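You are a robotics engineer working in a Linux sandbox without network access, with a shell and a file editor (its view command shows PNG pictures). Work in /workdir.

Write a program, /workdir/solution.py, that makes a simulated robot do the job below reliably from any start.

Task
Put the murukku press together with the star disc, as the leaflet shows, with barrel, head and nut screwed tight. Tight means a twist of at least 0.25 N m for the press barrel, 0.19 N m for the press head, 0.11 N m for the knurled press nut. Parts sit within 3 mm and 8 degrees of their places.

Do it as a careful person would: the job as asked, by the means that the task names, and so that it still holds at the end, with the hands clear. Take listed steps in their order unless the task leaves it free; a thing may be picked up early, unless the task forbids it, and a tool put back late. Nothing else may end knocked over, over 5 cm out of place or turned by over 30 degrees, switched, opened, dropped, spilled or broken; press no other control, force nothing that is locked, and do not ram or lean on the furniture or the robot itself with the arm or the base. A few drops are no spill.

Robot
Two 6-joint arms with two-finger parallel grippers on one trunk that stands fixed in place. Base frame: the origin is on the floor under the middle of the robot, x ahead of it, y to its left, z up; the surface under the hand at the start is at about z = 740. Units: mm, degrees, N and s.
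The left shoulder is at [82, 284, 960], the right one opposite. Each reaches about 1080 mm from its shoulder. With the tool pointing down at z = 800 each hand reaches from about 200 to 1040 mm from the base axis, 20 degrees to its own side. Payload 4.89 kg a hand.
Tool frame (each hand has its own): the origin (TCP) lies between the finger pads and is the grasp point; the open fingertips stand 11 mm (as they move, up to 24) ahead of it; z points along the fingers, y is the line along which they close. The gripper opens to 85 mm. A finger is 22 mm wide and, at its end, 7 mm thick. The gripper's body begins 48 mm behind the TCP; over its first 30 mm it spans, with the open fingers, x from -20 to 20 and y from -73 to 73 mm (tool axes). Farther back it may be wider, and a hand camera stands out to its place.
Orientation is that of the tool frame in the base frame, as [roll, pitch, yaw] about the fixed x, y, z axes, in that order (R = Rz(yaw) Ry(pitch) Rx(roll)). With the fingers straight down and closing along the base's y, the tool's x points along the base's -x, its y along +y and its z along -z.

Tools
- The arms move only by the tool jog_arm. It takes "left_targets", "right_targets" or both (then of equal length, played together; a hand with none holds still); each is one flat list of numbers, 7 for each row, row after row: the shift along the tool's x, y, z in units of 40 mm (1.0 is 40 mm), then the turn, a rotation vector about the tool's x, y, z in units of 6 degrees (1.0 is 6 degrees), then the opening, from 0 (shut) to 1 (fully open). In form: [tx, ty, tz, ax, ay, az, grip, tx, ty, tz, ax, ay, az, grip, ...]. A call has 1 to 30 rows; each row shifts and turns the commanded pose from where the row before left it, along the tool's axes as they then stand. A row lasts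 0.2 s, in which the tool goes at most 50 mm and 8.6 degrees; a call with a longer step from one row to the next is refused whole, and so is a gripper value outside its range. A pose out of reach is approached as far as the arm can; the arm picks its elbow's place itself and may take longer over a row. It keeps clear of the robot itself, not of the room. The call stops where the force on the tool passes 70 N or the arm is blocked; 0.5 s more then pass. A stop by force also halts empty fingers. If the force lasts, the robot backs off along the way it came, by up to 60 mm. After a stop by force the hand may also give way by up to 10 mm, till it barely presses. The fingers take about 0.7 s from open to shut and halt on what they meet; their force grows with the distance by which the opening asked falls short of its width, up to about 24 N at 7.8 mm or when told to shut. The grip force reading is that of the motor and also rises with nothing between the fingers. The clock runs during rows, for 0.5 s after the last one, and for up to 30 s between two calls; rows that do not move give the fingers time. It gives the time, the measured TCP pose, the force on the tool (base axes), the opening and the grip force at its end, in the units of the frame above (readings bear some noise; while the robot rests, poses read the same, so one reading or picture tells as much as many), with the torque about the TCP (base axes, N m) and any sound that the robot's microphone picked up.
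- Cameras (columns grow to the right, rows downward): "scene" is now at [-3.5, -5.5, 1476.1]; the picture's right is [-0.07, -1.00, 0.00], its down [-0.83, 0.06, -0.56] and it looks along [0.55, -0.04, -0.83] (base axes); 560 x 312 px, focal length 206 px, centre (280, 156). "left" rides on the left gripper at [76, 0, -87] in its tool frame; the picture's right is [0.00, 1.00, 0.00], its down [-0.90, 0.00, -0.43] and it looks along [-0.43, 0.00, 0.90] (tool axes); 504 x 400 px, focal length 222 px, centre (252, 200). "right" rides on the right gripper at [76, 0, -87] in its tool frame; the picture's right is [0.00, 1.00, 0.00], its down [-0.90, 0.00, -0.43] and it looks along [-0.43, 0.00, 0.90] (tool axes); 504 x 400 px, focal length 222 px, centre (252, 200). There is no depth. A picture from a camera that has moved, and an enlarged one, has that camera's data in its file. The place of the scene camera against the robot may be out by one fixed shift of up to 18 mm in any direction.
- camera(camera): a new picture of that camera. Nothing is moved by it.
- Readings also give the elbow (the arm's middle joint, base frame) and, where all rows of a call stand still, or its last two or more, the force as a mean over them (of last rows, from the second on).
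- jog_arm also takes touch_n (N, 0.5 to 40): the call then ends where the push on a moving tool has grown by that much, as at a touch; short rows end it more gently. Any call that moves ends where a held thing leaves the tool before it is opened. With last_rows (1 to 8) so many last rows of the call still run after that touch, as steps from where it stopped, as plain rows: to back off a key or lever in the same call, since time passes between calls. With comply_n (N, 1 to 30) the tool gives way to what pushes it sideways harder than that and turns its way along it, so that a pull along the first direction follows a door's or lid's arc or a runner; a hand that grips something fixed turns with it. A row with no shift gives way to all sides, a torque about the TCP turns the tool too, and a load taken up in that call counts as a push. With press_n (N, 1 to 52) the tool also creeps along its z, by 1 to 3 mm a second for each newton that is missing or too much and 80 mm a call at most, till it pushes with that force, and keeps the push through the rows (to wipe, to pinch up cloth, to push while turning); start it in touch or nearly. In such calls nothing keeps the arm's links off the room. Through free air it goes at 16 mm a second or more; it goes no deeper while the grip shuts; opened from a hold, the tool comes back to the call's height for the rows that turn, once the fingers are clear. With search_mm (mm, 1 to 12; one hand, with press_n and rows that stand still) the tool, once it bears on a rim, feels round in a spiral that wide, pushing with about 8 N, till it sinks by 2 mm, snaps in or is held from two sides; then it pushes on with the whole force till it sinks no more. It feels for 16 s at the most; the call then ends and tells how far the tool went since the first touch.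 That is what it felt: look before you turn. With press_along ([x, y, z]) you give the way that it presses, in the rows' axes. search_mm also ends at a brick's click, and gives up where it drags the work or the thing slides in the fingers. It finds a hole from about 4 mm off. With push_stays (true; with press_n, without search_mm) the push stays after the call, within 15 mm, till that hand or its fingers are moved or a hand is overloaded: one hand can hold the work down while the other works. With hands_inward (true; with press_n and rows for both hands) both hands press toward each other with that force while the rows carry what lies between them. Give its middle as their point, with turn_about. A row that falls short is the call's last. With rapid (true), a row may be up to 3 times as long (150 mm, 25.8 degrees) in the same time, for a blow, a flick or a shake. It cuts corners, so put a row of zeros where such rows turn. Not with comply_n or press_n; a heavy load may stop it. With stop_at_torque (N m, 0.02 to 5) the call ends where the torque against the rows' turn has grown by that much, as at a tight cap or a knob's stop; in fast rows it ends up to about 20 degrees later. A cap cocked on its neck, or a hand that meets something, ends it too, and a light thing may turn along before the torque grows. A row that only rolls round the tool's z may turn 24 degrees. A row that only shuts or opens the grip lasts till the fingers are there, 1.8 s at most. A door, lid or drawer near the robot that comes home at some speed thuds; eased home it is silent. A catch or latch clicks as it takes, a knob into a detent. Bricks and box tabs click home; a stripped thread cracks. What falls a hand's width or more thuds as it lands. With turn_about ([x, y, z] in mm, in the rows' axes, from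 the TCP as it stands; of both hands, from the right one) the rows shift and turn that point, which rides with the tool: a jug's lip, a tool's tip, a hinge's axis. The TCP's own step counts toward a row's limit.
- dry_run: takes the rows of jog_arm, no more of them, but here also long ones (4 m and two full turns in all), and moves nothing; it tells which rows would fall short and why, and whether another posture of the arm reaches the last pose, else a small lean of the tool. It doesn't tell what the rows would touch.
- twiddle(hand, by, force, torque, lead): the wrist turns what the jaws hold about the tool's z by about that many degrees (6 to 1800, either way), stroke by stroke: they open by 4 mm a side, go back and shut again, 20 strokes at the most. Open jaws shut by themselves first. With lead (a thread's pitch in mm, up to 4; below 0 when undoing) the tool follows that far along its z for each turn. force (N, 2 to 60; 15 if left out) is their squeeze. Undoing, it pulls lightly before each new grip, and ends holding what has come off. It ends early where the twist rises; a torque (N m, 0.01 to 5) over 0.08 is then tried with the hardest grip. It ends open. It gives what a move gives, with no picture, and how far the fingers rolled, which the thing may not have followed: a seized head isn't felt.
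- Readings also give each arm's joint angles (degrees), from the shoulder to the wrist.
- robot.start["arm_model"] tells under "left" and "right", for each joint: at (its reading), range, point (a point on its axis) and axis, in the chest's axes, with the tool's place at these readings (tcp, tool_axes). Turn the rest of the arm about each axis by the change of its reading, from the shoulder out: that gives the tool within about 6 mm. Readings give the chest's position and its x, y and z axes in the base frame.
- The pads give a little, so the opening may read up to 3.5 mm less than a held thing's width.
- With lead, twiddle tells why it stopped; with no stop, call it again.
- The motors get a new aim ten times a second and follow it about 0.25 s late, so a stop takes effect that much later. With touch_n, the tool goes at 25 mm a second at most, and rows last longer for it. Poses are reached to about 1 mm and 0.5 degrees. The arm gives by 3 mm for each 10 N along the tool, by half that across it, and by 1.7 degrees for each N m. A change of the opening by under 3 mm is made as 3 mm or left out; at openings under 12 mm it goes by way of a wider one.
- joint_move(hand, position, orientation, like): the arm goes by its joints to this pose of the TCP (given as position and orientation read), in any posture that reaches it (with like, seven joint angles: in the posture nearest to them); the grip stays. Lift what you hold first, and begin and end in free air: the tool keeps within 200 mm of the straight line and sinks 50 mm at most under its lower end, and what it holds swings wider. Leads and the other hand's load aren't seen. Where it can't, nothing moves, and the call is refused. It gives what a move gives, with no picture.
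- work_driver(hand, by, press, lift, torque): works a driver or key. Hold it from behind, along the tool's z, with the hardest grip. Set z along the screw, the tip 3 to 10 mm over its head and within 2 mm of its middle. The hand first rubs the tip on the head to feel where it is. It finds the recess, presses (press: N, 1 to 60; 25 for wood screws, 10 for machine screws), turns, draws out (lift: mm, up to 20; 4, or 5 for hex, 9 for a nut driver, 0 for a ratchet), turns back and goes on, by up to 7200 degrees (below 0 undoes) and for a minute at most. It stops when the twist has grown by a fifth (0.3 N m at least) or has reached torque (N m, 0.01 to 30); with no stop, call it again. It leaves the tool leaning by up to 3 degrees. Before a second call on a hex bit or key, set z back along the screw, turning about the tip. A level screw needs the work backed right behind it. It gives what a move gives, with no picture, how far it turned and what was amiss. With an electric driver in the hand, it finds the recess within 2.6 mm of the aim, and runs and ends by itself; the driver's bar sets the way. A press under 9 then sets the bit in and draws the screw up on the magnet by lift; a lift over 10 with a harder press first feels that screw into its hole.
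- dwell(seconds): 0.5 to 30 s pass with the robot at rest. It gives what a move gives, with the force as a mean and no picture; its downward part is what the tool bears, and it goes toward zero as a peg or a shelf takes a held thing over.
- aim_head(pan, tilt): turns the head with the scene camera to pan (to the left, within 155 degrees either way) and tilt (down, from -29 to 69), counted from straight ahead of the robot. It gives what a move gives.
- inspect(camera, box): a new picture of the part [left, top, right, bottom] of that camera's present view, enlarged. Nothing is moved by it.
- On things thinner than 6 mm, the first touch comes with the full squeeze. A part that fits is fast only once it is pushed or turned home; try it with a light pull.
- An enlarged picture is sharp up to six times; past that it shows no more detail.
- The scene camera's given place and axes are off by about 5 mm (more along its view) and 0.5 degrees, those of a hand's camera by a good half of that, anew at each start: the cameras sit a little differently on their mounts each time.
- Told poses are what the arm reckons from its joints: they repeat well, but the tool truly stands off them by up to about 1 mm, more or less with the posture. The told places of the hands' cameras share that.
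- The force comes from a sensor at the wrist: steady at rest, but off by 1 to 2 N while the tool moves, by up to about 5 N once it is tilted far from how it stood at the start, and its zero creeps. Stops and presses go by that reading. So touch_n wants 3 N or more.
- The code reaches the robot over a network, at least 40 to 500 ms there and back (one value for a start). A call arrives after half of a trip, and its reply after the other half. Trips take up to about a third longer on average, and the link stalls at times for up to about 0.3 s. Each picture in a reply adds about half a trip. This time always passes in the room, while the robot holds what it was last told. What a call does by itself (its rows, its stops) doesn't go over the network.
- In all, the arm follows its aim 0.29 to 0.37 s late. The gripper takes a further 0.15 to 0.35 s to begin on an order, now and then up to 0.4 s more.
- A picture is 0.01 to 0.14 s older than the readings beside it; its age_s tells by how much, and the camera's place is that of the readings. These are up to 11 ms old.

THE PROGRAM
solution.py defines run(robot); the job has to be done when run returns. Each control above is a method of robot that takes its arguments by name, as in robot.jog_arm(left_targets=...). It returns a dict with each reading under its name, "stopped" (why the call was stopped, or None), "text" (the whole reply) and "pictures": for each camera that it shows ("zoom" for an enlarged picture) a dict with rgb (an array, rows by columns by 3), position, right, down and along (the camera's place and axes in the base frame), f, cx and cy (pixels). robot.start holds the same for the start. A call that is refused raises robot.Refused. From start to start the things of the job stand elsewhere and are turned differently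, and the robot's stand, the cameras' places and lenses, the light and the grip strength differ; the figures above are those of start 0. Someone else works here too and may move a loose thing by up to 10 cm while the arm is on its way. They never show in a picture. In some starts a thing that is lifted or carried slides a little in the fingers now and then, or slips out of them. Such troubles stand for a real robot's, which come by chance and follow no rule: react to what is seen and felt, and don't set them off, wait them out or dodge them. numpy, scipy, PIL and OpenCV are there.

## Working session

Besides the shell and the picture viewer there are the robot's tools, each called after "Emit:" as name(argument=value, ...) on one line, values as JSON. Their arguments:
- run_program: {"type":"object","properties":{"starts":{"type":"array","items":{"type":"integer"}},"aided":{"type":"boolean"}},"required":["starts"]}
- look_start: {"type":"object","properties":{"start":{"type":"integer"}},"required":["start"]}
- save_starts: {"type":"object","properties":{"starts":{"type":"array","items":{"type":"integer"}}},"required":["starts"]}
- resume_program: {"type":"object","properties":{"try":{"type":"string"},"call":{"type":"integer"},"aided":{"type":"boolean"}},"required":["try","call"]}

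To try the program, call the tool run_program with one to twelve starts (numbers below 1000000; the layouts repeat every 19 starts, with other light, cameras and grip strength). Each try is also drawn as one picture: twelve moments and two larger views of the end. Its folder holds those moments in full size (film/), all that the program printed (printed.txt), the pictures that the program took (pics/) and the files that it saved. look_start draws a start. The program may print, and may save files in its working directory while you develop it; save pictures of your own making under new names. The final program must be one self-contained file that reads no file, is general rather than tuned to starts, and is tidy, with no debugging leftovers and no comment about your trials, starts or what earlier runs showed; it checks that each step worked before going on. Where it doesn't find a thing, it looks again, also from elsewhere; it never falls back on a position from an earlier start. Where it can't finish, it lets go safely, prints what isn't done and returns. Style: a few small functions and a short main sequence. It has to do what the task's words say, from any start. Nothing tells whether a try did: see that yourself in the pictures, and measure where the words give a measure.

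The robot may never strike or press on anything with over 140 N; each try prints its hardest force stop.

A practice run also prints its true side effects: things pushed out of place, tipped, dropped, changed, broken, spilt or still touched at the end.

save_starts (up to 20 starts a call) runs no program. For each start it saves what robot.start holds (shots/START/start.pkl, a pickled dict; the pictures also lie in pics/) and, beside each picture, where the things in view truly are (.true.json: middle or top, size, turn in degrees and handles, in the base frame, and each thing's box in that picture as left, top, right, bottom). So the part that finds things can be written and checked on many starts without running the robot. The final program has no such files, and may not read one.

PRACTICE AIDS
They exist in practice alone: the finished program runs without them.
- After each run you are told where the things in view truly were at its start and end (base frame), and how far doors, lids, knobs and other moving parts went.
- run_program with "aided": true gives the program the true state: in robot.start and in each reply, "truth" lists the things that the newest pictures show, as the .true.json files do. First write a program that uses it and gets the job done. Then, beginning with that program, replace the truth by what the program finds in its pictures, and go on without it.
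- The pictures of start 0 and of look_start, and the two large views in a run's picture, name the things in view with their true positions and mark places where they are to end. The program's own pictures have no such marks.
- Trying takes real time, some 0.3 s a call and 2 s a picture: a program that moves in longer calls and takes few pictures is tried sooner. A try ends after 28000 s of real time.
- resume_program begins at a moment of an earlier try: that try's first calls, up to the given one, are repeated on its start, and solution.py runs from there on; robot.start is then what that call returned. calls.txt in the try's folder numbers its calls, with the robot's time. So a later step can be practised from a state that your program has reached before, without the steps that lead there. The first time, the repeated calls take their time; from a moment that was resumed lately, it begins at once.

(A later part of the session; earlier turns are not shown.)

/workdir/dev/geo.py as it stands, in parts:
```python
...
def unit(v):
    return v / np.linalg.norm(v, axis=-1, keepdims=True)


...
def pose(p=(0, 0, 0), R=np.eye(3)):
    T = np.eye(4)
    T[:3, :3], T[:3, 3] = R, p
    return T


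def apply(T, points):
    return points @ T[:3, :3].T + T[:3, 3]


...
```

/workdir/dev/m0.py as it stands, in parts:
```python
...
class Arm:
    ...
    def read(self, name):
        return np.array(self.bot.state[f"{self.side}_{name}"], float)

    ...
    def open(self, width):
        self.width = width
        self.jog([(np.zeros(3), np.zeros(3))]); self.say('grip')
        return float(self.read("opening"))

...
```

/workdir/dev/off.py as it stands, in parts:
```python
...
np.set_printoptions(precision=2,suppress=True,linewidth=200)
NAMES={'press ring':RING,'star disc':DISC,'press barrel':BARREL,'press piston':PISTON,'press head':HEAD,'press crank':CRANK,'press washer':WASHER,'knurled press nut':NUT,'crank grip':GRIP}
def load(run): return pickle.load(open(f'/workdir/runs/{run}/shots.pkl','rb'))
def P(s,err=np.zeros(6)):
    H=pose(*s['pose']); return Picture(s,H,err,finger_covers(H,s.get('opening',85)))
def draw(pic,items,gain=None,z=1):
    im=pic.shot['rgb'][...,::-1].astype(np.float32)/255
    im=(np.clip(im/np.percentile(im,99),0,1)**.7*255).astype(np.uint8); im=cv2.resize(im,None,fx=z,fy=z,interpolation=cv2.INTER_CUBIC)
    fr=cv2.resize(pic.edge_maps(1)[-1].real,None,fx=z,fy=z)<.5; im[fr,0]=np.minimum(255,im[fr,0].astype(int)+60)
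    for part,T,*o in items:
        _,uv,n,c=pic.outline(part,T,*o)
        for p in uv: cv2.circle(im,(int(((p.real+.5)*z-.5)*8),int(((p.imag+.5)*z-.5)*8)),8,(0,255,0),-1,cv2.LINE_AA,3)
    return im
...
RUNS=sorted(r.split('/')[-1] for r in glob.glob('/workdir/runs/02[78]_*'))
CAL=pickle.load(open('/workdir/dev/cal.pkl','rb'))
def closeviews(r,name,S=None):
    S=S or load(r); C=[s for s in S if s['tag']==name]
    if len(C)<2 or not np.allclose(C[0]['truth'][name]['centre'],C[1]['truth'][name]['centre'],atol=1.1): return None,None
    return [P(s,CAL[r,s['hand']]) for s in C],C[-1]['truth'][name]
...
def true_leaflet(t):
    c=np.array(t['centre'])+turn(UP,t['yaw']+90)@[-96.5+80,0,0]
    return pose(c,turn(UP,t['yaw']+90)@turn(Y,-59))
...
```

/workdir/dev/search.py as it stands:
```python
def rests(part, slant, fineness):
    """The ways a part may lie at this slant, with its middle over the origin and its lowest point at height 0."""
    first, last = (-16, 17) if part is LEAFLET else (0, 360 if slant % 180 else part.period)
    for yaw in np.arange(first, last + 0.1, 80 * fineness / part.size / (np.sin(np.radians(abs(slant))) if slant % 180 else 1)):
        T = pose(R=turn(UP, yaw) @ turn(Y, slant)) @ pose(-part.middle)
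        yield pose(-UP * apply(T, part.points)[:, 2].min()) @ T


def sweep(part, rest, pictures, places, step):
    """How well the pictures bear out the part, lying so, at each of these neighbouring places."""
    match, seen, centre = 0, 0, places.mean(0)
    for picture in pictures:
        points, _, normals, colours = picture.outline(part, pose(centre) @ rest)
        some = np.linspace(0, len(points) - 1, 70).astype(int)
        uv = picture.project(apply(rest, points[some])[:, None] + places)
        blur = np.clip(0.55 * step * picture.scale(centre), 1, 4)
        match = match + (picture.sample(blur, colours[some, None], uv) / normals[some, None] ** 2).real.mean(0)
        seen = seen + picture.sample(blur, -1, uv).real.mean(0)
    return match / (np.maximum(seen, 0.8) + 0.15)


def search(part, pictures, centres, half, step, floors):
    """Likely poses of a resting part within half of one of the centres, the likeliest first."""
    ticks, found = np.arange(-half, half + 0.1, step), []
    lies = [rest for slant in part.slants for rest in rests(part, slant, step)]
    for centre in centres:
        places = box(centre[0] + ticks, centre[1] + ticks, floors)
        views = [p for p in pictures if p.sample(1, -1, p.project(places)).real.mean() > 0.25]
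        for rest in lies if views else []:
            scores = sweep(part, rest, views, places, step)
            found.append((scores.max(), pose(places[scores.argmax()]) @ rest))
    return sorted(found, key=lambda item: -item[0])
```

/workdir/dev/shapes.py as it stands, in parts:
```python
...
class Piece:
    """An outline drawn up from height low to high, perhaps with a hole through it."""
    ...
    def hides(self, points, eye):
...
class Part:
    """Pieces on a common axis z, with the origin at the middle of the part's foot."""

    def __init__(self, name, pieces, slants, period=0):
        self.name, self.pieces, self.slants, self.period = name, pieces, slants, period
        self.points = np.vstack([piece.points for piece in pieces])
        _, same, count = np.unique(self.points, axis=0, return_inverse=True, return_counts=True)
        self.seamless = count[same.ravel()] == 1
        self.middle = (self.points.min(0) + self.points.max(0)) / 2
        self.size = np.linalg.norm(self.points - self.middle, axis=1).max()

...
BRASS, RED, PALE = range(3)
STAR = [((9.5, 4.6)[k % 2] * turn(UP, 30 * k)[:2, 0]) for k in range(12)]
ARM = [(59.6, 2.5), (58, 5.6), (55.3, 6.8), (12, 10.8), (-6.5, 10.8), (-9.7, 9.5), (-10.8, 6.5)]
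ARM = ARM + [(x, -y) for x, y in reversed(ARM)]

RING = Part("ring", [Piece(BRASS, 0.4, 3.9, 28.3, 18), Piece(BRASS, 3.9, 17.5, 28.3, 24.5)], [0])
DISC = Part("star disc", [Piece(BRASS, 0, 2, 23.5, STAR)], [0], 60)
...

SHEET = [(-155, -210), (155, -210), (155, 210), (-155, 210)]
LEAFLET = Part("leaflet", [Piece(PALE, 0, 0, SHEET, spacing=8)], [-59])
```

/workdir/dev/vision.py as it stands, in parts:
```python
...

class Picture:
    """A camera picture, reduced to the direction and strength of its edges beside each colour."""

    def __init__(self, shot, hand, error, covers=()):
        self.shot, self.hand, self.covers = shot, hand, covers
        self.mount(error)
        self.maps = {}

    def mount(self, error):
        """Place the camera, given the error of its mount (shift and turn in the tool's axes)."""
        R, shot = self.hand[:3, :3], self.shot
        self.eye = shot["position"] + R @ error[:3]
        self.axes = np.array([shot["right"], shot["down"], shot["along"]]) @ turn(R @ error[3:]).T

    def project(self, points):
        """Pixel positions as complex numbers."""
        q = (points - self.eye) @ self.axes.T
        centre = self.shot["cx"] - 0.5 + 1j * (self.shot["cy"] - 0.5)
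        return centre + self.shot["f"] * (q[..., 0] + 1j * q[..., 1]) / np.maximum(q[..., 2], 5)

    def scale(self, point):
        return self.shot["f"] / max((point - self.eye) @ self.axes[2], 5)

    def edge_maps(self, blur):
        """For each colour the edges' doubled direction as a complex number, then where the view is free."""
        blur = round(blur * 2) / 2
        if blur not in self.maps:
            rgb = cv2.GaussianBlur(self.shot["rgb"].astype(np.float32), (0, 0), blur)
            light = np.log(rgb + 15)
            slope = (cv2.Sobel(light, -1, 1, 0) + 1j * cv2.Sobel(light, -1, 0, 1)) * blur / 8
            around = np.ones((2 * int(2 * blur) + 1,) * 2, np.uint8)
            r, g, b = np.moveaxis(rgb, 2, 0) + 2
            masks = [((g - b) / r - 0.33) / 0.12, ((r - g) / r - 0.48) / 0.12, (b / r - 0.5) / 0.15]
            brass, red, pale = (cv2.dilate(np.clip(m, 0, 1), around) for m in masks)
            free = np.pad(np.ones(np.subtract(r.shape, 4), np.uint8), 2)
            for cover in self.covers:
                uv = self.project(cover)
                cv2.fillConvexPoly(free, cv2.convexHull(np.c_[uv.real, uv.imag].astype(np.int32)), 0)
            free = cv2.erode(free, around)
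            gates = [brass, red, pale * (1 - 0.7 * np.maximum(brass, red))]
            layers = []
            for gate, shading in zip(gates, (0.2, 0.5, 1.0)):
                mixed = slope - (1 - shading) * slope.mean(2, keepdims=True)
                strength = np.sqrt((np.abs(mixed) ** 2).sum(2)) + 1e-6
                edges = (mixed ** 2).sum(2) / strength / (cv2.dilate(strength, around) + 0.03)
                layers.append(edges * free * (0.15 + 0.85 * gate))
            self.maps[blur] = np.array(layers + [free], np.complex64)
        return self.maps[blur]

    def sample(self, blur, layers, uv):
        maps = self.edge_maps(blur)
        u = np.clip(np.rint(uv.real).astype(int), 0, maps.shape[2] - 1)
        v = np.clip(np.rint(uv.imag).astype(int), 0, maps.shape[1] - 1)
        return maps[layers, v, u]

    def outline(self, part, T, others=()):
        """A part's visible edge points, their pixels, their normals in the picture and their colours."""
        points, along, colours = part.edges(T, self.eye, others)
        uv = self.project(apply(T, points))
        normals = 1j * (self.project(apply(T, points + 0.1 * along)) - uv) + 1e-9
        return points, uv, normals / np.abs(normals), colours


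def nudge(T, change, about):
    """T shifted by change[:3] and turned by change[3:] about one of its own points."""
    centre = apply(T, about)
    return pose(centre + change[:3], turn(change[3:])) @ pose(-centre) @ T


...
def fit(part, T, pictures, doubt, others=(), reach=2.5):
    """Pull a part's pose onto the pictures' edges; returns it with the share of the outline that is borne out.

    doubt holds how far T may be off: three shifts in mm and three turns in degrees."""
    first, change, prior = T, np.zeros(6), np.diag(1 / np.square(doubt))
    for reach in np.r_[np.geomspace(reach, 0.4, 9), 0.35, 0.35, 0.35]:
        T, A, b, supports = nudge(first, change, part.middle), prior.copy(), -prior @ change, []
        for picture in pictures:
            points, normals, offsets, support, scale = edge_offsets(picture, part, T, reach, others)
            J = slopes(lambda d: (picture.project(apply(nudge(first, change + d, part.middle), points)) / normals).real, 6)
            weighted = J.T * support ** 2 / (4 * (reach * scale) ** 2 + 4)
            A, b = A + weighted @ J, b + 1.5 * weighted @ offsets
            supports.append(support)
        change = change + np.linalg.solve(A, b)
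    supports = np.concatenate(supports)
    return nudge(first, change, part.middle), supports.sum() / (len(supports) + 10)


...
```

View /tmp/a.png

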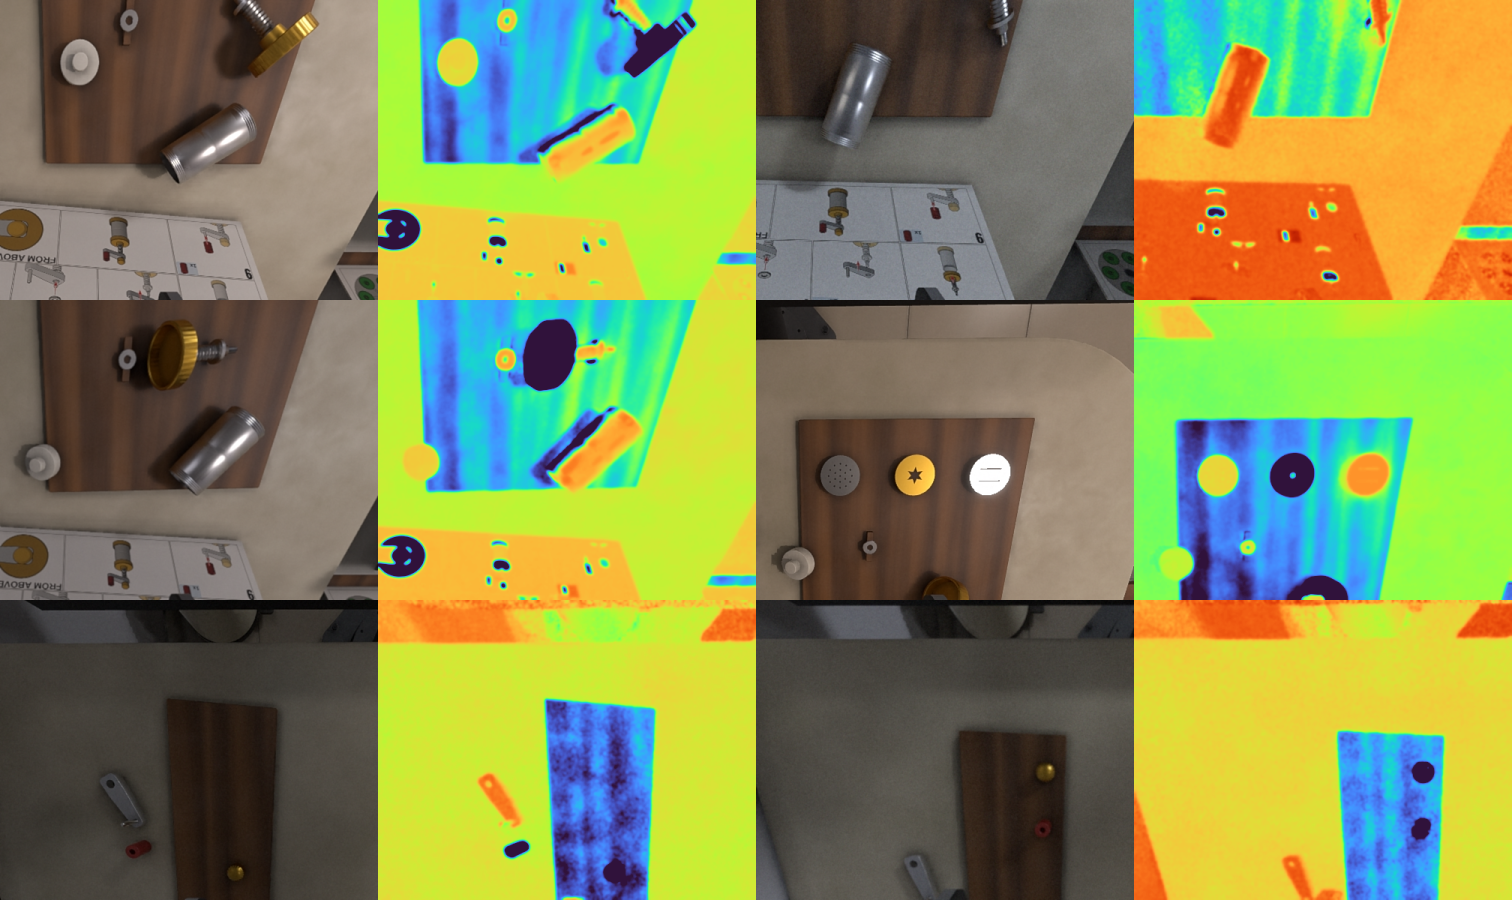

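```bash
cd /workdir && cat > /tmp/v.py <<'E'
exec(open('/workdir/dev/off.py').read())
def table_tint(shots):
    rgb=np.vstack([cv2.GaussianBlur(s['rgb'].astype(np.float32),(0,0),2)[:300:4,::4].reshape(-1,3) for s in shots])+2
    blue=np.log(rgb[:,2]/rgb[:,0]); n,e=np.histogram(blue,np.arange(-.6,.4,.01)); n=np.convolve(n,[1,2,3,2,1],'same')
    m=abs(blue-e[n.argmax()]-.005)<.02
    t=np.median(rgb[m],0); return t,m.mean()
FIT=pickle.load(open('/workdir/dev/fit.pkl','rb'))
for r in RUNS:
    S=load(r); line=r[4:]
    for h in ('left','right'):
        t,m=table_tint([s for s in S if s['tag']=='over' and s['hand']==h]); line+=' | %s %.2f'%(np.round(t).astype(int),m)
        g=t/t[0]
        for name in ('press piston','press barrel','star disc') if h=='left' else ('press crank','knurled press nut','crank grip'):
            pics,tr=closeviews(r,name,S)
            if not pics: continue
            part=NAMES[name]; uv=pics[0].project(apply(FIT[r,name],part.middle+.7*(part.pieces[0].points-part.middle)))
            rgb=(cv2.GaussianBlur(pics[0].shot['rgb'].astype(np.float32),(0,0),2)+2)[uv.imag.astype(int).clip(0,399),uv.real.astype(int).clip(0,503)]/g
            l=np.log(rgb); line+=' %s %.2f %.2f'%(part.name[:2],np.median(l[:,1]-l[:,0]),np.median(l[:,2]-l[:,0]))
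        # board
        s=[s for s in S if s['tag']==('press washer' if h=='left' else 'press crank')][0]
        if h=='left': l=np.log((s['rgb'][150:250,:100].reshape(-1,3).mean(0)+2)/g); line+=' wood %.2f %.2f'%(l[1]-l[0],l[2]-l[0])
    print(line)
E
python3 /tmp/v.py
```

```text
start2 | [87 85 76] 0.43 pi 0.03 0.09 ba 0.02 0.10 st -0.21 -1.10 wood -0.27 -0.46 | [101  90  76] 0.43 cr 0.04 0.18 nu -0.22 -1.26 gr -1.01 -1.00
start3 | [134 121 105] 0.35 pi 0.04 0.10 ba 0.04 0.14 st -0.21 -1.09 wood -0.26 -0.44 | [78 70 61] 0.61 cr 0.05 0.21 nu -0.24 -1.40 gr -0.99 -0.97
start9 | [117 107  91] 0.49 pi 0.04 0.10 ba 0.03 0.13 st -0.24 -1.13 wood -0.29 -0.51 | [116 105  90] 0.55 cr 0.07 0.21 nu -0.22 -1.28 gr -0.94 -0.95
start19 | [122 109  96] 0.43 pi 0.05 0.12 ba 0.03 0.14 st -0.21 -1.11 wood -0.25 -0.42 | [95 90 83] 0.55 cr 0.05 0.21 nu -0.22 -1.18 gr -0.94 -0.88
start20 | [99 92 85] 0.39 pi 0.04 0.12 ba 0.03 0.13 st -0.21 -1.07 wood -0.27 -0.41 | [80 74 71] 0.59 cr 0.05 0.21 nu -0.23 -1.19 gr -1.24 -1.24
start22 | [105  97  89] 0.45 ba 0.03 0.13 st -0.25 -1.18 wood -0.29 -0.49 | [76 71 64] 0.60 cr 0.05 0.20 nu -0.23 -1.23 gr -1.03 -1.02
start26 | [88 87 83] 0.46 pi 0.03 0.09 ba 0.03 0.13 st -0.22 -1.09 wood -0.27 -0.44 | [83 80 72] 0.61 cr 0.06 0.21 nu -0.22 -1.16 gr -1.17 -1.34
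start28 | [113 110 100] 0.49 pi 0.04 0.10 ba 0.04 0.13 st -0.21 -1.11 wood -0.24 -0.39 | [95 93 84] 0.62 cr 0.06 0.21 nu -0.23 -1.25 gr -0.90 -0.88
start30 | [117 106  96] 0.52 pi 0.03 0.10 st -0.20 -1.07 wood -0.25 -0.41 | [100  91  82] 0.51 cr 0.05 0.17 nu -0.23 -1.25 gr -1.23 -1.44
start31 | [101  92  80] 0.27 pi 0.03 0.08 ba 0.02 0.12 st -0.22 -1.12 wood -0.28 -0.49 | [88 77 65] 0.44 cr 0.06 0.20 nu -0.22 -1.20 gr -1.03 -1.06
start32 | [94 89 76] 0.24 pi 0.04 0.10 ba 0.05 0.14 st -0.22 -1.13 wood -0.28 -0.51 | [86 80 67] 0.42 cr 0.07 0.21 nu -0.22 -1.30 gr -1.14 -1.17
start33 | [122 114 102] 0.47 pi 0.04 0.11 ba 0.03 0.14 st -0.22 -1.09 wood -0.27 -0.44 | [110 102  92] 0.48 cr 0.04 0.18 nu -0.23 -1.22 gr -1.16 -1.31
start35 | [113  98  83] 0.45 pi 0.03 0.10 ba 0.03 0.12 st -0.21 -1.10 wood -0.30 -0.52 | [94 90 80] 0.60 cr 0.05 0.20 nu -0.24 -1.34 gr -1.14 -1.26
```

```bash
cd /workdir && python3 - <<'E'
s=open('/workdir/dev/vision.py').read()
a=s.index('class Picture:'); b=s.index('    def mount(')
s=s[:a]+'''def table_tint(shots):
    """The colour of the table top, which is the commonest one in these pictures."""
    rgb = np.vstack([cv2.GaussianBlur(shot["rgb"], (0, 0), 2)[:300:4, ::4].reshape(-1, 3) for shot in shots]) + 2.0
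    blue = np.log(rgb[:, 2] / rgb[:, 0])
    counts, levels = np.histogram(blue, np.arange(-0.35, 0.1, 0.01))
    commonest = levels[np.convolve(counts, [1, 2, 3, 2, 1], "same").argmax()] + 0.005
    tint = np.median(rgb[np.abs(blue - commonest) < 0.02], axis=0)
    return np.float32(tint / tint.mean())


class Picture:
    """A picture from a hand's camera, reduced to the parts' colours and to its edges."""

    def __init__(self, shot, hand, error, tint, covers):
        self.shot, self.hand, self.covers, self.maps = shot, hand, covers, {}
        self.rgb = shot["rgb"] / tint
        r, g, b = np.moveaxis(np.log(cv2.GaussianBlur(self.rgb, (0, 0), 1.7) + 3), 2, 0)
        self.colours = np.clip([(g - b - 0.4) / 0.2, (r - g - 0.5) / 0.2, (b - r - 0.03) / 0.05], 0, 1)
        self.mount(error)

'''+s[b:]
a=s.index('    def edge_maps('); b=s.index('    def sample(')
s=s[:a]+'''    def layers(self, blur):
        """For each colour the edges' doubled direction, then each colour's patches, then where the view is free."""
        blur = round(blur * 2) / 2
        if blur not in self.maps:
            light = np.log(cv2.GaussianBlur(self.rgb, (0, 0), blur) + 15)
            slope = (cv2.Sobel(light, -1, 1, 0) + 1j * cv2.Sobel(light, -1, 0, 1)) * blur / 8
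            around = np.ones((2 * int(2 * blur) + 1,) * 2, np.uint8)
            free = np.pad(np.ones(np.subtract(light.shape[:2], 4), np.uint8), 2)
            for cover in self.covers:
                uv = self.project(cover)
                cv2.fillConvexPoly(free, cv2.convexHull(np.c_[uv.real, uv.imag].astype(np.int32)), 0)
            free = cv2.erode(free, around)
            brass, red, pale = (cv2.dilate(colour * free, around) * free for colour in self.colours)
            edges = []
            for gate, shading in zip((brass, red, 1 - 0.7 * np.maximum(brass, red)), (0.2, 0.5, 1.0)):
                mixed = slope - (1 - shading) * slope.mean(2, keepdims=True)
                strength = np.sqrt((np.abs(mixed) ** 2).sum(2)) + 1e-6
                direction = (mixed ** 2).sum(2) / strength / (cv2.dilate(strength, around) + 0.03)
                edges.append(direction * free * (0.15 + 0.85 * gate))
            self.maps[blur] = np.array([*edges, brass, red, pale, free], np.complex64)
        return self.maps[blur]

    def patches(self, colour):
        """The places on the table that lie behind small patches of this colour."""
        mask = (self.colours[colour] > 0.5) & (self.layers(1)[-1].real > 0)
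        _, _, stats, middles = cv2.connectedComponentsWithStats(mask.astype(np.uint8))
        rays = np.c_[(middles - [self.shot["cx"], self.shot["cy"]]) / self.shot["f"], np.ones(len(middles))] @ self.axes
        depths = (TABLE + 20 - self.eye[2]) / rays[:, 2]
        areas = stats[:, 4] * (depths / self.shot["f"]) ** 2
        return (self.eye + rays * depths[:, None])[(areas > 70) & (areas < 12000) & (depths > 0) & (depths < 700)]

'''+s[b:]
s=s.replace('self.edge_maps(blur)','self.layers(blur)')
open('/workdir/dev/vision.py','w').write(s)
s=open('/workdir/dev/off.py').read()
s=s.replace("def load(run): return pickle.load(open(f'/workdir/runs/{run}/shots.pkl','rb'))","""def load(run):
    S=pickle.load(open(f'/workdir/runs/{run}/shots.pkl','rb'))
    for h in ('left','right'):
        O=[s for s in S if s['tag']=='over' and s['hand']==h]
        t=table_tint(O) if O else np.float32([1.07,1,.9])
        for s in S:
            if s['hand']==h: s.setdefault('tint',t)
    return S""").replace("Picture(s,H,err,finger","Picture(s,H,err,s.get('tint',np.float32([1.07,1,.9])),finger").replace('edge_maps','layers')
open('/workdir/dev/off.py','w').write(s)
s=open('/workdir/dev/search.py').read()
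a=s.index('def sweep('); b=s.index('def search(')
s=s[:a]+'''def sweep(part, rest, pictures, places, step):
    """How well the pictures' edges and colours bear out the part, lying so, at each of these neighbouring places."""
    match, fill, seen, centre = 0, 0, 0, places.mean(0)
    for picture in pictures:
        points, _, normals, colours = picture.outline(part, pose(centre) @ rest)
        some = np.linspace(0, len(points) - 1, 70).astype(int)
        uv = picture.project(apply(rest, points[some])[:, None] + places)
        blur = np.clip(0.55 * step * picture.scale(centre), 1, 4)
        match = match + (picture.sample(blur, colours[some, None], uv) / normals[some, None] ** 2).real.mean(0)
        fill = fill + picture.sample(blur, colours[some, None] + 3, uv).real.mean(0)
        seen = seen + picture.sample(blur, -1, uv).real.mean(0)
    return match * fill / (np.maximum(seen, 0.8) * (seen + 0.2))


'''+s[b:]
open('/workdir/dev/search.py','w').write(s)
E
cat > /tmp/o.py <<'E'
exec(open('/workdir/dev/off.py').read())
R_={}
for r in RUNS[3:]:
    S=load(r); O=[s for s in S if s['tag']=='over']; tr=dict(S[-1]['truth']); tr.update(O[-1]['truth'])
    L=true_leaflet(tr['murukku press leaflet']); t0=time.time()
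    pics=[P(s,CAL[r,s['hand']]*0) for s in O]
    for p in pics: p.covers.append(apply(L,LEAFLET.points))
    line=''
    for name in ('press head','press barrel','press ring','star disc','press piston','press crank','crank grip','knurled press nut','press washer'):
        part=NAMES[name]; t0=time.time(); step=np.clip(part.size/10,1.5,4)
        cs=[]
        for c in np.vstack([p.patches(part.pieces[0].colour) for p in pics]):
            if all(np.linalg.norm(c-k)>15 for k in cs): cs.append(c)
        F=search(part,pics,cs,part.size*.6+14,step,[757] if part in (DISC,WASHER) else [744])
        c=np.array(tr[name]['centre']); d=np.array([np.linalg.norm(apply(T,part.middle)-c) for s,T in F]); sc=np.array([s for s,T in F])
        g=d<14; good=sc[g].max() if g.any() else 0; bad=sc[d>30].max() if (d>30).any() else 0
        line+=' %s %.2f/%.2f%s'%(part.name[:4],good,bad,'!' if bad>good*.85 else '')
        R_.setdefault(name,[]).append((time.time()-t0,len(cs)))
        if bad>good*.85: line+='(%d,%d)'%tuple(apply(F[np.where(d>30)[0][0]][1],part.middle)[:2])
    print(r[4:],line,flush=True)
print({k:np.mean(v,0) for k,v in R_.items()})
E
python3 /tmp/o.py
```

```text
start19  head 0.13/0.10 barr 0.23/0.38!(227,145) ring 0.29/0.19 star 0.33/0.16 pist 0.71/0.36 cran 0.31/0.30!(189,128) grip 0.30/0.04 nut 0.43/0.19 wash 0.33/0.26
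start20  head 0.34/0.15 barr 0.18/0.30!(152,-521) ring 0.44/0.25 star 0.38/0.21 pist 0.44/0.33 cran 0.40/0.35!(163,119) grip 0.51/0.06 nut 0.43/0.26 wash 0.61/0.24
start22  head 0.14/0.17!(480,-92) barr 0.21/0.29!(149,159) ring 0.47/0.28 star 0.40/0.23 pist 0.29/0.33!(344,277) cran 0.26/0.36!(159,117) grip 0.48/0.05 nut 0.33/0.24 wash 0.33/0.22
start26  head 0.26/0.14 barr 0.22/0.30!(176,88) ring 0.40/0.24 star 0.37/0.26 pist 0.32/0.33!(345,320) cran 0.33/0.34!(160,119) grip 0.48/0.05 nut 0.46/0.21 wash 0.54/0.26
start28  head 0.11/0.17!(484,208) barr 0.17/0.32!(782,-150) ring 0.48/0.22 star 0.39/0.21 pist 0.37/0.33!(333,227) cran 0.26/0.30!(162,115) grip 0.33/0.05 nut 0.27/0.26!(456,231) wash 0.32/0.24
start30  head 0.27/0.11 barr 0.21/0.34!(228,111) ring 0.28/0.21 star 0.30/0.24 pist 0.42/0.34 cran 0.39/0.29 grip 0.55/0.12 nut 0.45/0.20 wash 0.64/0.27
start31  head 0.25/0.14 barr 0.14/0.26!(167,171) ring 0.39/0.26 star 0.31/0.26 pist 0.36/0.33!(381,331) cran 0.33/0.34!(190,129) grip 0.30/0.04 nut 0.44/0.27 wash 0.18/0.28!(623,124)
start32  head 0.21/0.13 barr 0.18/0.31!(230,114) ring 0.44/0.22 star 0.35/0.21 pist 0.40/0.35!(447,272) cran 0.37/0.29 grip 0.50/0.12 nut 0.41/0.21 wash 0.44/0.19
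start33  head 0.33/0.11 barr 0.16/0.38!(153,-237) ring 0.39/0.21 star 0.29/0.22 pist 0.42/0.38!(385,301) cran 0.47/0.27 grip 0.39/0.03 nut 0.39/0.19 wash 0.54/0.28
start35  head 0.29/0.11 barr 0.20/0.28!(149,164) ring 0.32/0.19 star 0.29/0.29!(497,336) pist 0.31/0.34!(343,192) cran 0.37/0.29 grip 0.52/0.09 nut 0.48/0.19 wash 0.73/0.27
{'press head': array([3.12, 5.7 ]), 'press barrel': array([ 6.88, 26.6 ]), 'press ring': array([0.28, 5.7 ]), 'star disc': array([0.31, 5.7 ]), 'press piston': array([ 2.02, 26.6 ]), 'press crank': array([ 4.05, 26.6 ]), 'crank grip': array([0.05, 5.2 ]), 'knurled press nut': array([0.05, 5.7 ]), 'press washer': array([ 0.13, 26.6 ])}
```

```bash
cd /workdir && python3 - <<'E'
s=open('/workdir/dev/vision.py').read()
s=s.replace('''        self.colours = np.clip([(g - b - 0.4) / 0.2, (r - g - 0.5) / 0.2, (b - r - 0.03) / 0.05], 0, 1)
''','''        pale = np.minimum((b - r - 0.03) / 0.05, (g - np.percentile(g, 80) + 1.1) / 0.3)
        self.colours = np.clip([(g - b - 0.4) / 0.2, (r - g - 0.5) / 0.2, pale], 0, 1)
''')
s=s.replace('''    def patches(self, colour):
        """The places on the table that lie behind small patches of this colour."""
        mask = (self.colours[colour] > 0.5)''','''    def patches(self, part):
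        """The places on the table that lie behind patches of the part's colour and size."""
        mask = (self.colours[part.pieces[0].colour] > 0.5)''').replace("(areas > 70) & (areas < 12000)","(areas > part.patch) & (areas < 12000)")
s=s.replace('''    supports = np.concatenate(supports)
    return nudge(first, change, part.middle), supports.sum() / (len(supports) + 10)
''','''    supports = np.concatenate(supports)
    return nudge(first, change, part.middle), supports.sum() / (len(supports) + 10)
''')
open('/workdir/dev/vision.py','w').write(s)
s=open('/workdir/dev/shapes.py').read()
s=s.replace("def __init__(self, name, pieces, slants, period=0):\n        self.name, self.pieces, self.slants, self.period = name, pieces, slants, period","def __init__(self, name, pieces, patch, slants=(0,), period=0):\n        self.name, self.pieces, self.patch, self.slants, self.period = name, pieces, patch, slants, period")
a=s.index('RING = Part')
s=s[:a]+'''SHEET = [(-155, -210), (155, -210), (155, 210), (-155, 210)]

RING = Part("ring", [Piece(BRASS, 0.4, 3.9, 28.3, 18), Piece(BRASS, 3.9, 17.5, 28.3, 24.5)], 700)
DISC = Part("star disc", [Piece(BRASS, 0, 2, 23.5, STAR)], 800, period=60)
BARREL = Part("barrel", [Piece(PALE, 0, 90, 23.8, 22.2)], 1900, (0, 90))
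PISTON = Part("piston", [Piece(PALE, 1, 18, 20.4), Piece(PALE, 18, 30, 8)], 600, (0, 20))
HEAD = Part("head", [Piece(BRASS, 0, 12, 28.3, 24.5), Piece(BRASS, 12, 16, 28.3), Piece(BRASS, 16, 25, 10.3),
                     Piece(PALE, 25, 62, 6.5), Piece(PALE, 62, 66, 11), Piece(PALE, 66, 77.7, 4.9),
                     Piece(PALE, 77.7, 90, 2.9)], 700, (0, 109))
CRANK = Part("crank", [Piece(PALE, 0, 12, ARM, 5.25), Piece(PALE, 12, 37.7, 3, x=51.7)], 500, period=360)
WASHER = Part("washer", [Piece(PALE, 1.7, 1.7, 9, 3.6, spacing=1.5)], 70)
NUT = Part("nut", [Piece(BRASS, 0.4, 11, 10.9), Piece(BRASS, 15.7, 15.7, 8.4)], 180)
GRIP = Part("grip", [Piece(RED, 0.4, 28, 8.8, 3.5)], 120)
SPARE = Part("spare disc", [Piece(PALE, 2, 2, 23.5)], 800)
LEAFLET = Part("leaflet", [Piece(PALE, 0, 0, SHEET, spacing=8)], 0, (-59,))
'''
open('/workdir/dev/shapes.py','w').write(s)
s=open('/workdir/dev/search.py').read()
s=s.replace("return match * fill / (np.maximum(seen, 0.8) * (seen + 0.2))","return match / (np.maximum(seen, 0.8) + 0.2) * np.minimum(1, 1.4 * fill / (seen + 0.01))")
s+='''

def apart(items, place, gap):
    """The items without those that lie within gap of an earlier one."""
    kept = []
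    for item in items:
        if all(np.linalg.norm(place(item) - place(other)) > gap for other in kept):
            kept.append(item)
    return kept
'''
open('/workdir/dev/search.py','w').write(s)
E
cat > /tmp/o.py <<'E'
exec(open('/workdir/dev/off.py').read())
R_={}
for r in RUNS[3:]:
    S=load(r); O=[s for s in S if s['tag']=='over']; tr=dict(S[-1]['truth']); tr.update(O[-1]['truth'])
    L=true_leaflet(tr['murukku press leaflet']); t0=time.time()
    pics=[P(s,CAL[r,s['hand']]*0) for s in O]
    for p in pics: p.covers.append(apply(L,LEAFLET.points))
    line=''
    for name in ('press head','press barrel','press ring','star disc','press piston','press crank','crank grip','knurled press nut','press washer'):
        part=NAMES[name]; t0=time.time(); step=np.clip(part.size/10,1.5,4)
        cs=apart(np.vstack([p.patches(part) for p in pics]),lambda c:c,15)
        F=search(part,pics,cs,part.size*.6+14,step,[757] if part in (DISC,WASHER) else [744])
        F=apart(F[:200],lambda f:apply(f[1],part.middle),part.size)[:4]; G=[]
        for s0,T in F:
            c=apply(T,part.middle); V=[p for p in pics if p.sample(1,-1,p.project(apply(T,part.points))).real.mean()>.3]
            if V:
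                f=[fit(part,T,[v],[4,4,3,5,5,5],reach=3) for v in V]; T,s=max(f,key=lambda k:k[1]); G.append((s,T,s0))
        F=sorted(G,key=lambda g:-g[0])
        c=np.array(tr[name]['centre']); d=np.array([np.linalg.norm(apply(f[1],part.middle)-c) for f in F]); sc=np.array([f[0] for f in F]); s0=np.array([f[2] for f in F])
        g=d<14; good=sc[g].max() if g.any() else 0; bad=sc[d>30].max() if (d>30).any() else 0
        line+=' %s %02.0f/%02.0f %02.0f/%02.0f%s'%(part.name[:2],s0[g].max()*100 if g.any() else 0,s0[d>30].max()*100 if (d>30).any() else 0,good*100,bad*100,'!' if bad>good*.85 else '')
        R_.setdefault(name,[]).append((time.time()-t0,len(cs)))
        if bad>good*.85: line+='(%d,%d)'%tuple(apply(F[np.where(d>30)[0][0]][1],part.middle)[:2])
    print(r[9:],line,flush=True)
print({k:np.mean(v,0) for k,v in R_.items()})
E
python3 /tmp/o.py
```

```text
19  he 19/13 43/38!(524,-41) ba 28/27 60/62!(230,145) ri 35/25 64/32 st 33/21 51/42 pi 71/36 80/49 cr 31/26 62/51 gr 41/05 51/19 nu 42/19 52/27 wa 38/26 58/36
20  he 40/21 54/44 ba 24/33 64/51 ri 45/29 67/37 st 38/26 54/40 pi 50/33 76/50 cr 43/37 69/43 gr 51/08 60/23 nu 42/23 51/32 wa 65/26 69/32
22  he 17/24 42/42!(477,-92) ba 28/27 66/55 ri 48/33 65/39 st 40/29 52/43 pi 36/33 65/48 cr 26/26 53/41 gr 51/07 66/27 nu 37/24 49/30 wa 42/22 68/31
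26  he 29/19 48/38 ba 30/36 44/47!(178,200) ri 42/27 63/40 st 37/26 50/41 pi 39/34 64/45 cr 33/33 56/41 gr 48/07 56/25 nu 47/22 52/31 wa 54/26 63/31
28  he 16/23 24/46!(396,-210) ba 00/42 00/64!(603,476) ri 49/28 69/37 st 39/29 50/39 pi 44/33 66/49 cr 28/30 40/55!(736,-158) gr 42/07 64/28 nu 34/27 53/38 wa 39/24 65/41
30  he 29/15 52/30 ba 28/29 47/59!(406,383) ri 32/25 65/33 st 30/25 45/41!(585,-18) pi 42/34 63/42 cr 38/29 64/40 gr 55/15 62/22 nu 45/20 56/30 wa 61/29 71/44
31  he 28/18 53/44 ba 00/33 00/60!(226,145) ri 41/29 65/39 st 31/28 42/40!(452,-59) pi 46/33 67/46 cr 34/29 58/41 gr 39/06 52/21 nu 44/29 49/41 wa 24/32 60/39
32  he 23/18 54/45 ba 00/26 00/62!(254,-161) ri 44/25 65/34 st 35/27 44/40!(604,-108) pi 44/35 57/53!(446,99) cr 37/25 70/38 gr 50/13 60/22 nu 42/21 52/29 wa 57/20 68/27
33  he 36/15 52/36 ba 00/34 00/63!(154,-12) ri 41/25 66/31 st 29/27 52/40 pi 50/38 71/48 cr 46/30 71/50 gr 43/00 60/00 nu 41/19 59/31 wa 54/25 60/37
35  he 33/15 40/42!(428,68) ba 28/25 61/36 ri 36/23 64/32 st 29/29 52/55!(497,338) pi 36/34 63/47 cr 38/21 63/40 gr 52/12 60/26 nu 47/21 55/30 wa 73/28 72/42
{'press head': array([2.34, 3.3 ]), 'press barrel': array([2.01, 8.7 ]), 'press ring': array([0.14, 3.3 ]), 'star disc': array([0.17, 3.3 ]), 'press piston': array([ 1.25, 16.1 ]), 'press crank': array([ 2.54, 16.9 ]), 'crank grip': array([0.11, 4.5 ]), 'knurled press nut': array([0.12, 4.7 ]), 'press washer': array([ 0.19, 26.3 ])}
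```

```bash
cd /workdir && python3 - <<'E'
s=open('/workdir/dev/vision.py').read()
s=s.replace("self.maps[blur] = np.array([*edges, brass, red, pale, free], np.complex64)","self.maps[blur] = np.array([*edges, *self.colours * free, self.colours.max(0) * free, free], np.complex64)")
s=s.replace('''brass, red, pale = (cv2.dilate(colour * free, around) * free for colour in self.colours)''','''brass, red = (cv2.dilate(colour, around) for colour in self.colours[:2])''')
s=s.replace('''"""For each colour the edges' doubled direction, then each colour's patches, then where the view is free."""''','''"""Maps of each colour's edges (their doubled direction), of each colour, of any, and of the free view."""''')
s=s.replace('''

def nudge(''','''
    def silhouette(self, part, T):
        """Points that the part covers, their colours, and points just around these (in the part's frame)."""
        eye = apply(np.linalg.inv(T), self.eye)
        ray = unit(part.middle - eye)
        ticks = np.linspace(-1.4, 1.4, 29) * part.size
        grid = part.middle + box(ticks, ticks, [0]) @ np.linalg.svd([ray])[2][[1, 2, 0]]
        behind = grid + unit(grid - eye) * part.size
        colours = np.full(len(grid), -1)
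        for piece in reversed(part.pieces):
            colours[piece.hides(behind, eye)] = piece.colour
        inside = colours >= 0
        around = cv2.dilate(inside.reshape(29, 29).astype(np.uint8), np.ones((5, 5), np.uint8)).ravel() > inside
        return grid[inside], colours[inside], grid[around]


def nudge(''')
open('/workdir/dev/vision.py','w').write(s)
s=open('/workdir/dev/search.py').read()
a=s.index('def sweep('); b=s.index('def search(')
s=s[:a]+'''def some(items, count=50):
    return items[np.linspace(0, len(items) - 1, min(count, len(items))).astype(int)]


def sweep(part, T, pictures, shifts, step):
    """How well the pictures' edges and colours bear out the part at T, moved by each of these small shifts."""
    sums = np.zeros((3, 2, len(shifts)))
    for picture in pictures:
        points, _, normals, colours = picture.outline(part, T)
        inside, fills, around = picture.silhouette(part, T)
        blur = np.clip(0.55 * step * picture.scale(T[:3, 3]), 1, 4)
        tests = [(points, colours, normals ** 2), (inside, fills + 3, 1 + 0 * fills), (around, [6], [1])]
        for total, (points, layers, expected) in zip(sums, tests):
            uv = picture.project(apply(T, some(points))[:, None] + shifts)
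            total[0] += (picture.sample(blur, some(np.c_[layers]), uv) / some(np.c_[expected])).real.mean(0)
            total[1] += picture.sample(blur, -1, uv).real.mean(0)
    edges, inside, around = sums[:, 0] / np.maximum(sums[:, 1], [[0.8], [0.6], [0.1]])
    return np.maximum(edges + 0.1, 0) * np.maximum(inside - around, 0)


def search(part, pictures, centre, half, step, floors):
    """Likely poses of a part that rests within half of centre, the likeliest first."""
    ticks, found = np.arange(-half, half + 0.1, step), []
    shifts = box(ticks, ticks, np.subtract(floors, floors[0]))
    for slant in part.slants:
        for rest in rests(part, slant, step):
            T = pose([*centre[:2], floors[0]]) @ rest
            scores = sweep(part, T, pictures, shifts, step)
            found.append((scores.max(), pose(shifts[scores.argmax()]) @ T))
    return sorted(found, key=lambda item: -item[0])


'''+s[s.index('def apart('):]
open('/workdir/dev/search.py','w').write(s)
E
cat > /tmp/o.py <<'E'
exec(open('/workdir/dev/off.py').read())
R_={}
for r in RUNS[3:]:
    S=load(r); O=[s for s in S if s['tag']=='over']; tr=dict(S[-1]['truth']); tr.update(O[-1]['truth'])
    L=true_leaflet(tr['murukku press leaflet']); t0=time.time()
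    pics=[P(s,CAL[r,s['hand']]*0) for s in O]
    for p in pics: p.covers.append(apply(L,LEAFLET.points))
    line=''
    for name in ('press head','press barrel','press ring','star disc','press piston','press crank','crank grip','knurled press nut','press washer'):
        part=NAMES[name]; t0=time.time(); step=np.clip(part.size/10,1.5,5); F=[]; n=0
        for p in pics:
            for c in p.patches(part):
                s,T=search(part,[p],c,part.size*.7+8,step,[757] if part in (DISC,WASHER) else [744])[0]; n+=1
                if s>.08:
                    T,_=fit(part,T,[p],[4,4,3,5,5,5],reach=3); F.append((sweep(part,T,[p],np.zeros((1,3)),1)[0],T,s))
        F=sorted(F,key=lambda g:-g[0])
        c=np.array(tr[name]['centre']); d=np.array([np.linalg.norm(apply(f[1],part.middle)-c) for f in F]); sc=np.array([f[0] for f in F]); s0=np.array([f[2] for f in F])
        g=d<14; good=sc[g].max() if g.any() else 0; bad=sc[d>30].max() if (d>30).any() else 0
        line+=' %s %02.0f/%02.0f %02.0f/%02.0f%s'%(part.name[:2],s0[g].max()*100 if g.any() else 0,s0[d>30].max()*100 if (d>30).any() else 0,good*100,bad*100,'!' if bad>good*.8 else '')
        R_.setdefault(name,[]).append((time.time()-t0,n))
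        if bad>good*.8: line+='(%d,%d)'%tuple(apply(F[np.where(d>30)[0][0]][1],part.middle)[:2])
    print(r[9:],line,flush=True)
print({k:np.mean(v,0) for k,v in R_.items()})
E
python3 /tmp/o.py
```

```text
19  he 21/26 25/18 ba 30/20 46/21 ri 59/11 64/08 st 42/10 50/09 pi 67/36 89/37 cr 52/22 49/25 gr 40/00 48/00 nu 37/18 38/17 wa 59/10 75/08
20  he 35/34 40/26 ba 31/27 53/22 ri 57/12 67/13 st 40/18 48/16 pi 66/33 80/37 cr 55/21 69/24 gr 53/00 55/00 nu 42/17 41/16 wa 66/00 62/00
22  he 22/37 24/32!(489,-106) ba 47/33 57/40 ri 59/13 66/15 st 39/13 45/09 pi 59/31 63/37 cr 40/22 41/22 gr 54/14 64/13 nu 26/15 24/13 wa 55/09 59/07
26  he 46/30 35/29!(503,-38) ba 38/23 47/29 ri 55/16 63/18 st 39/15 42/15 pi 56/31 63/31 cr 38/21 45/25 gr 39/09 43/11 nu 30/14 33/16 wa 51/00 54/00
28  he 00/34 00/26!(396,-209) ba 33/23 44/28 ri 67/14 71/13 st 40/13 37/14 pi 37/35 49/37 cr 34/28 44/34 gr 53/00 60/00 nu 45/19 51/20 wa 51/00 59/00
30  he 40/24 44/17 ba 30/19 34/31!(251,163) ri 55/17 59/16 st 33/16 31/14 pi 56/32 63/31 cr 39/32 57/39 gr 50/08 55/10 nu 57/14 60/13 wa 53/13 64/10
31  he 33/29 37/23 ba 29/33 43/27 ri 59/17 63/16 st 35/12 36/09 pi 58/31 61/28 cr 44/22 47/19 gr 37/00 42/00 nu 30/16 26/16 wa 33/09 37/08
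32  he 19/31 44/26 ba 33/27 32/35!(255,164) ri 54/16 66/14 st 36/17 36/16 pi 46/46 51/43!(446,99) cr 46/23 69/35 gr 59/13 61/19 nu 37/13 36/13 wa 47/00 49/00
33  he 41/27 44/20 ba 00/21 00/30!(576,368) ri 51/13 65/13 st 33/18 46/15 pi 54/26 65/23 cr 36/25 64/19 gr 50/00 53/00 nu 58/12 64/09 wa 51/10 52/08
35  he 33/29 44/20 ba 32/15 46/14 ri 56/15 62/17 st 35/22 46/19 pi 53/30 58/25 cr 43/23 51/29 gr 49/09 59/11 nu 38/14 42/14 wa 55/11 73/11
{'press head': array([2.58, 5.7 ]), 'press barrel': array([2.02, 9.2 ]), 'press ring': array([0.2, 5.7]), 'star disc': array([0.24, 5.6 ]), 'press piston': array([ 1.67, 20.3 ]), 'press crank': array([ 4.02, 21.6 ]), 'crank grip': array([0.06, 6.3 ]), 'knurled press nut': array([0.12, 7.8 ]), 'press washer': array([ 0.16, 33.5 ])}
```

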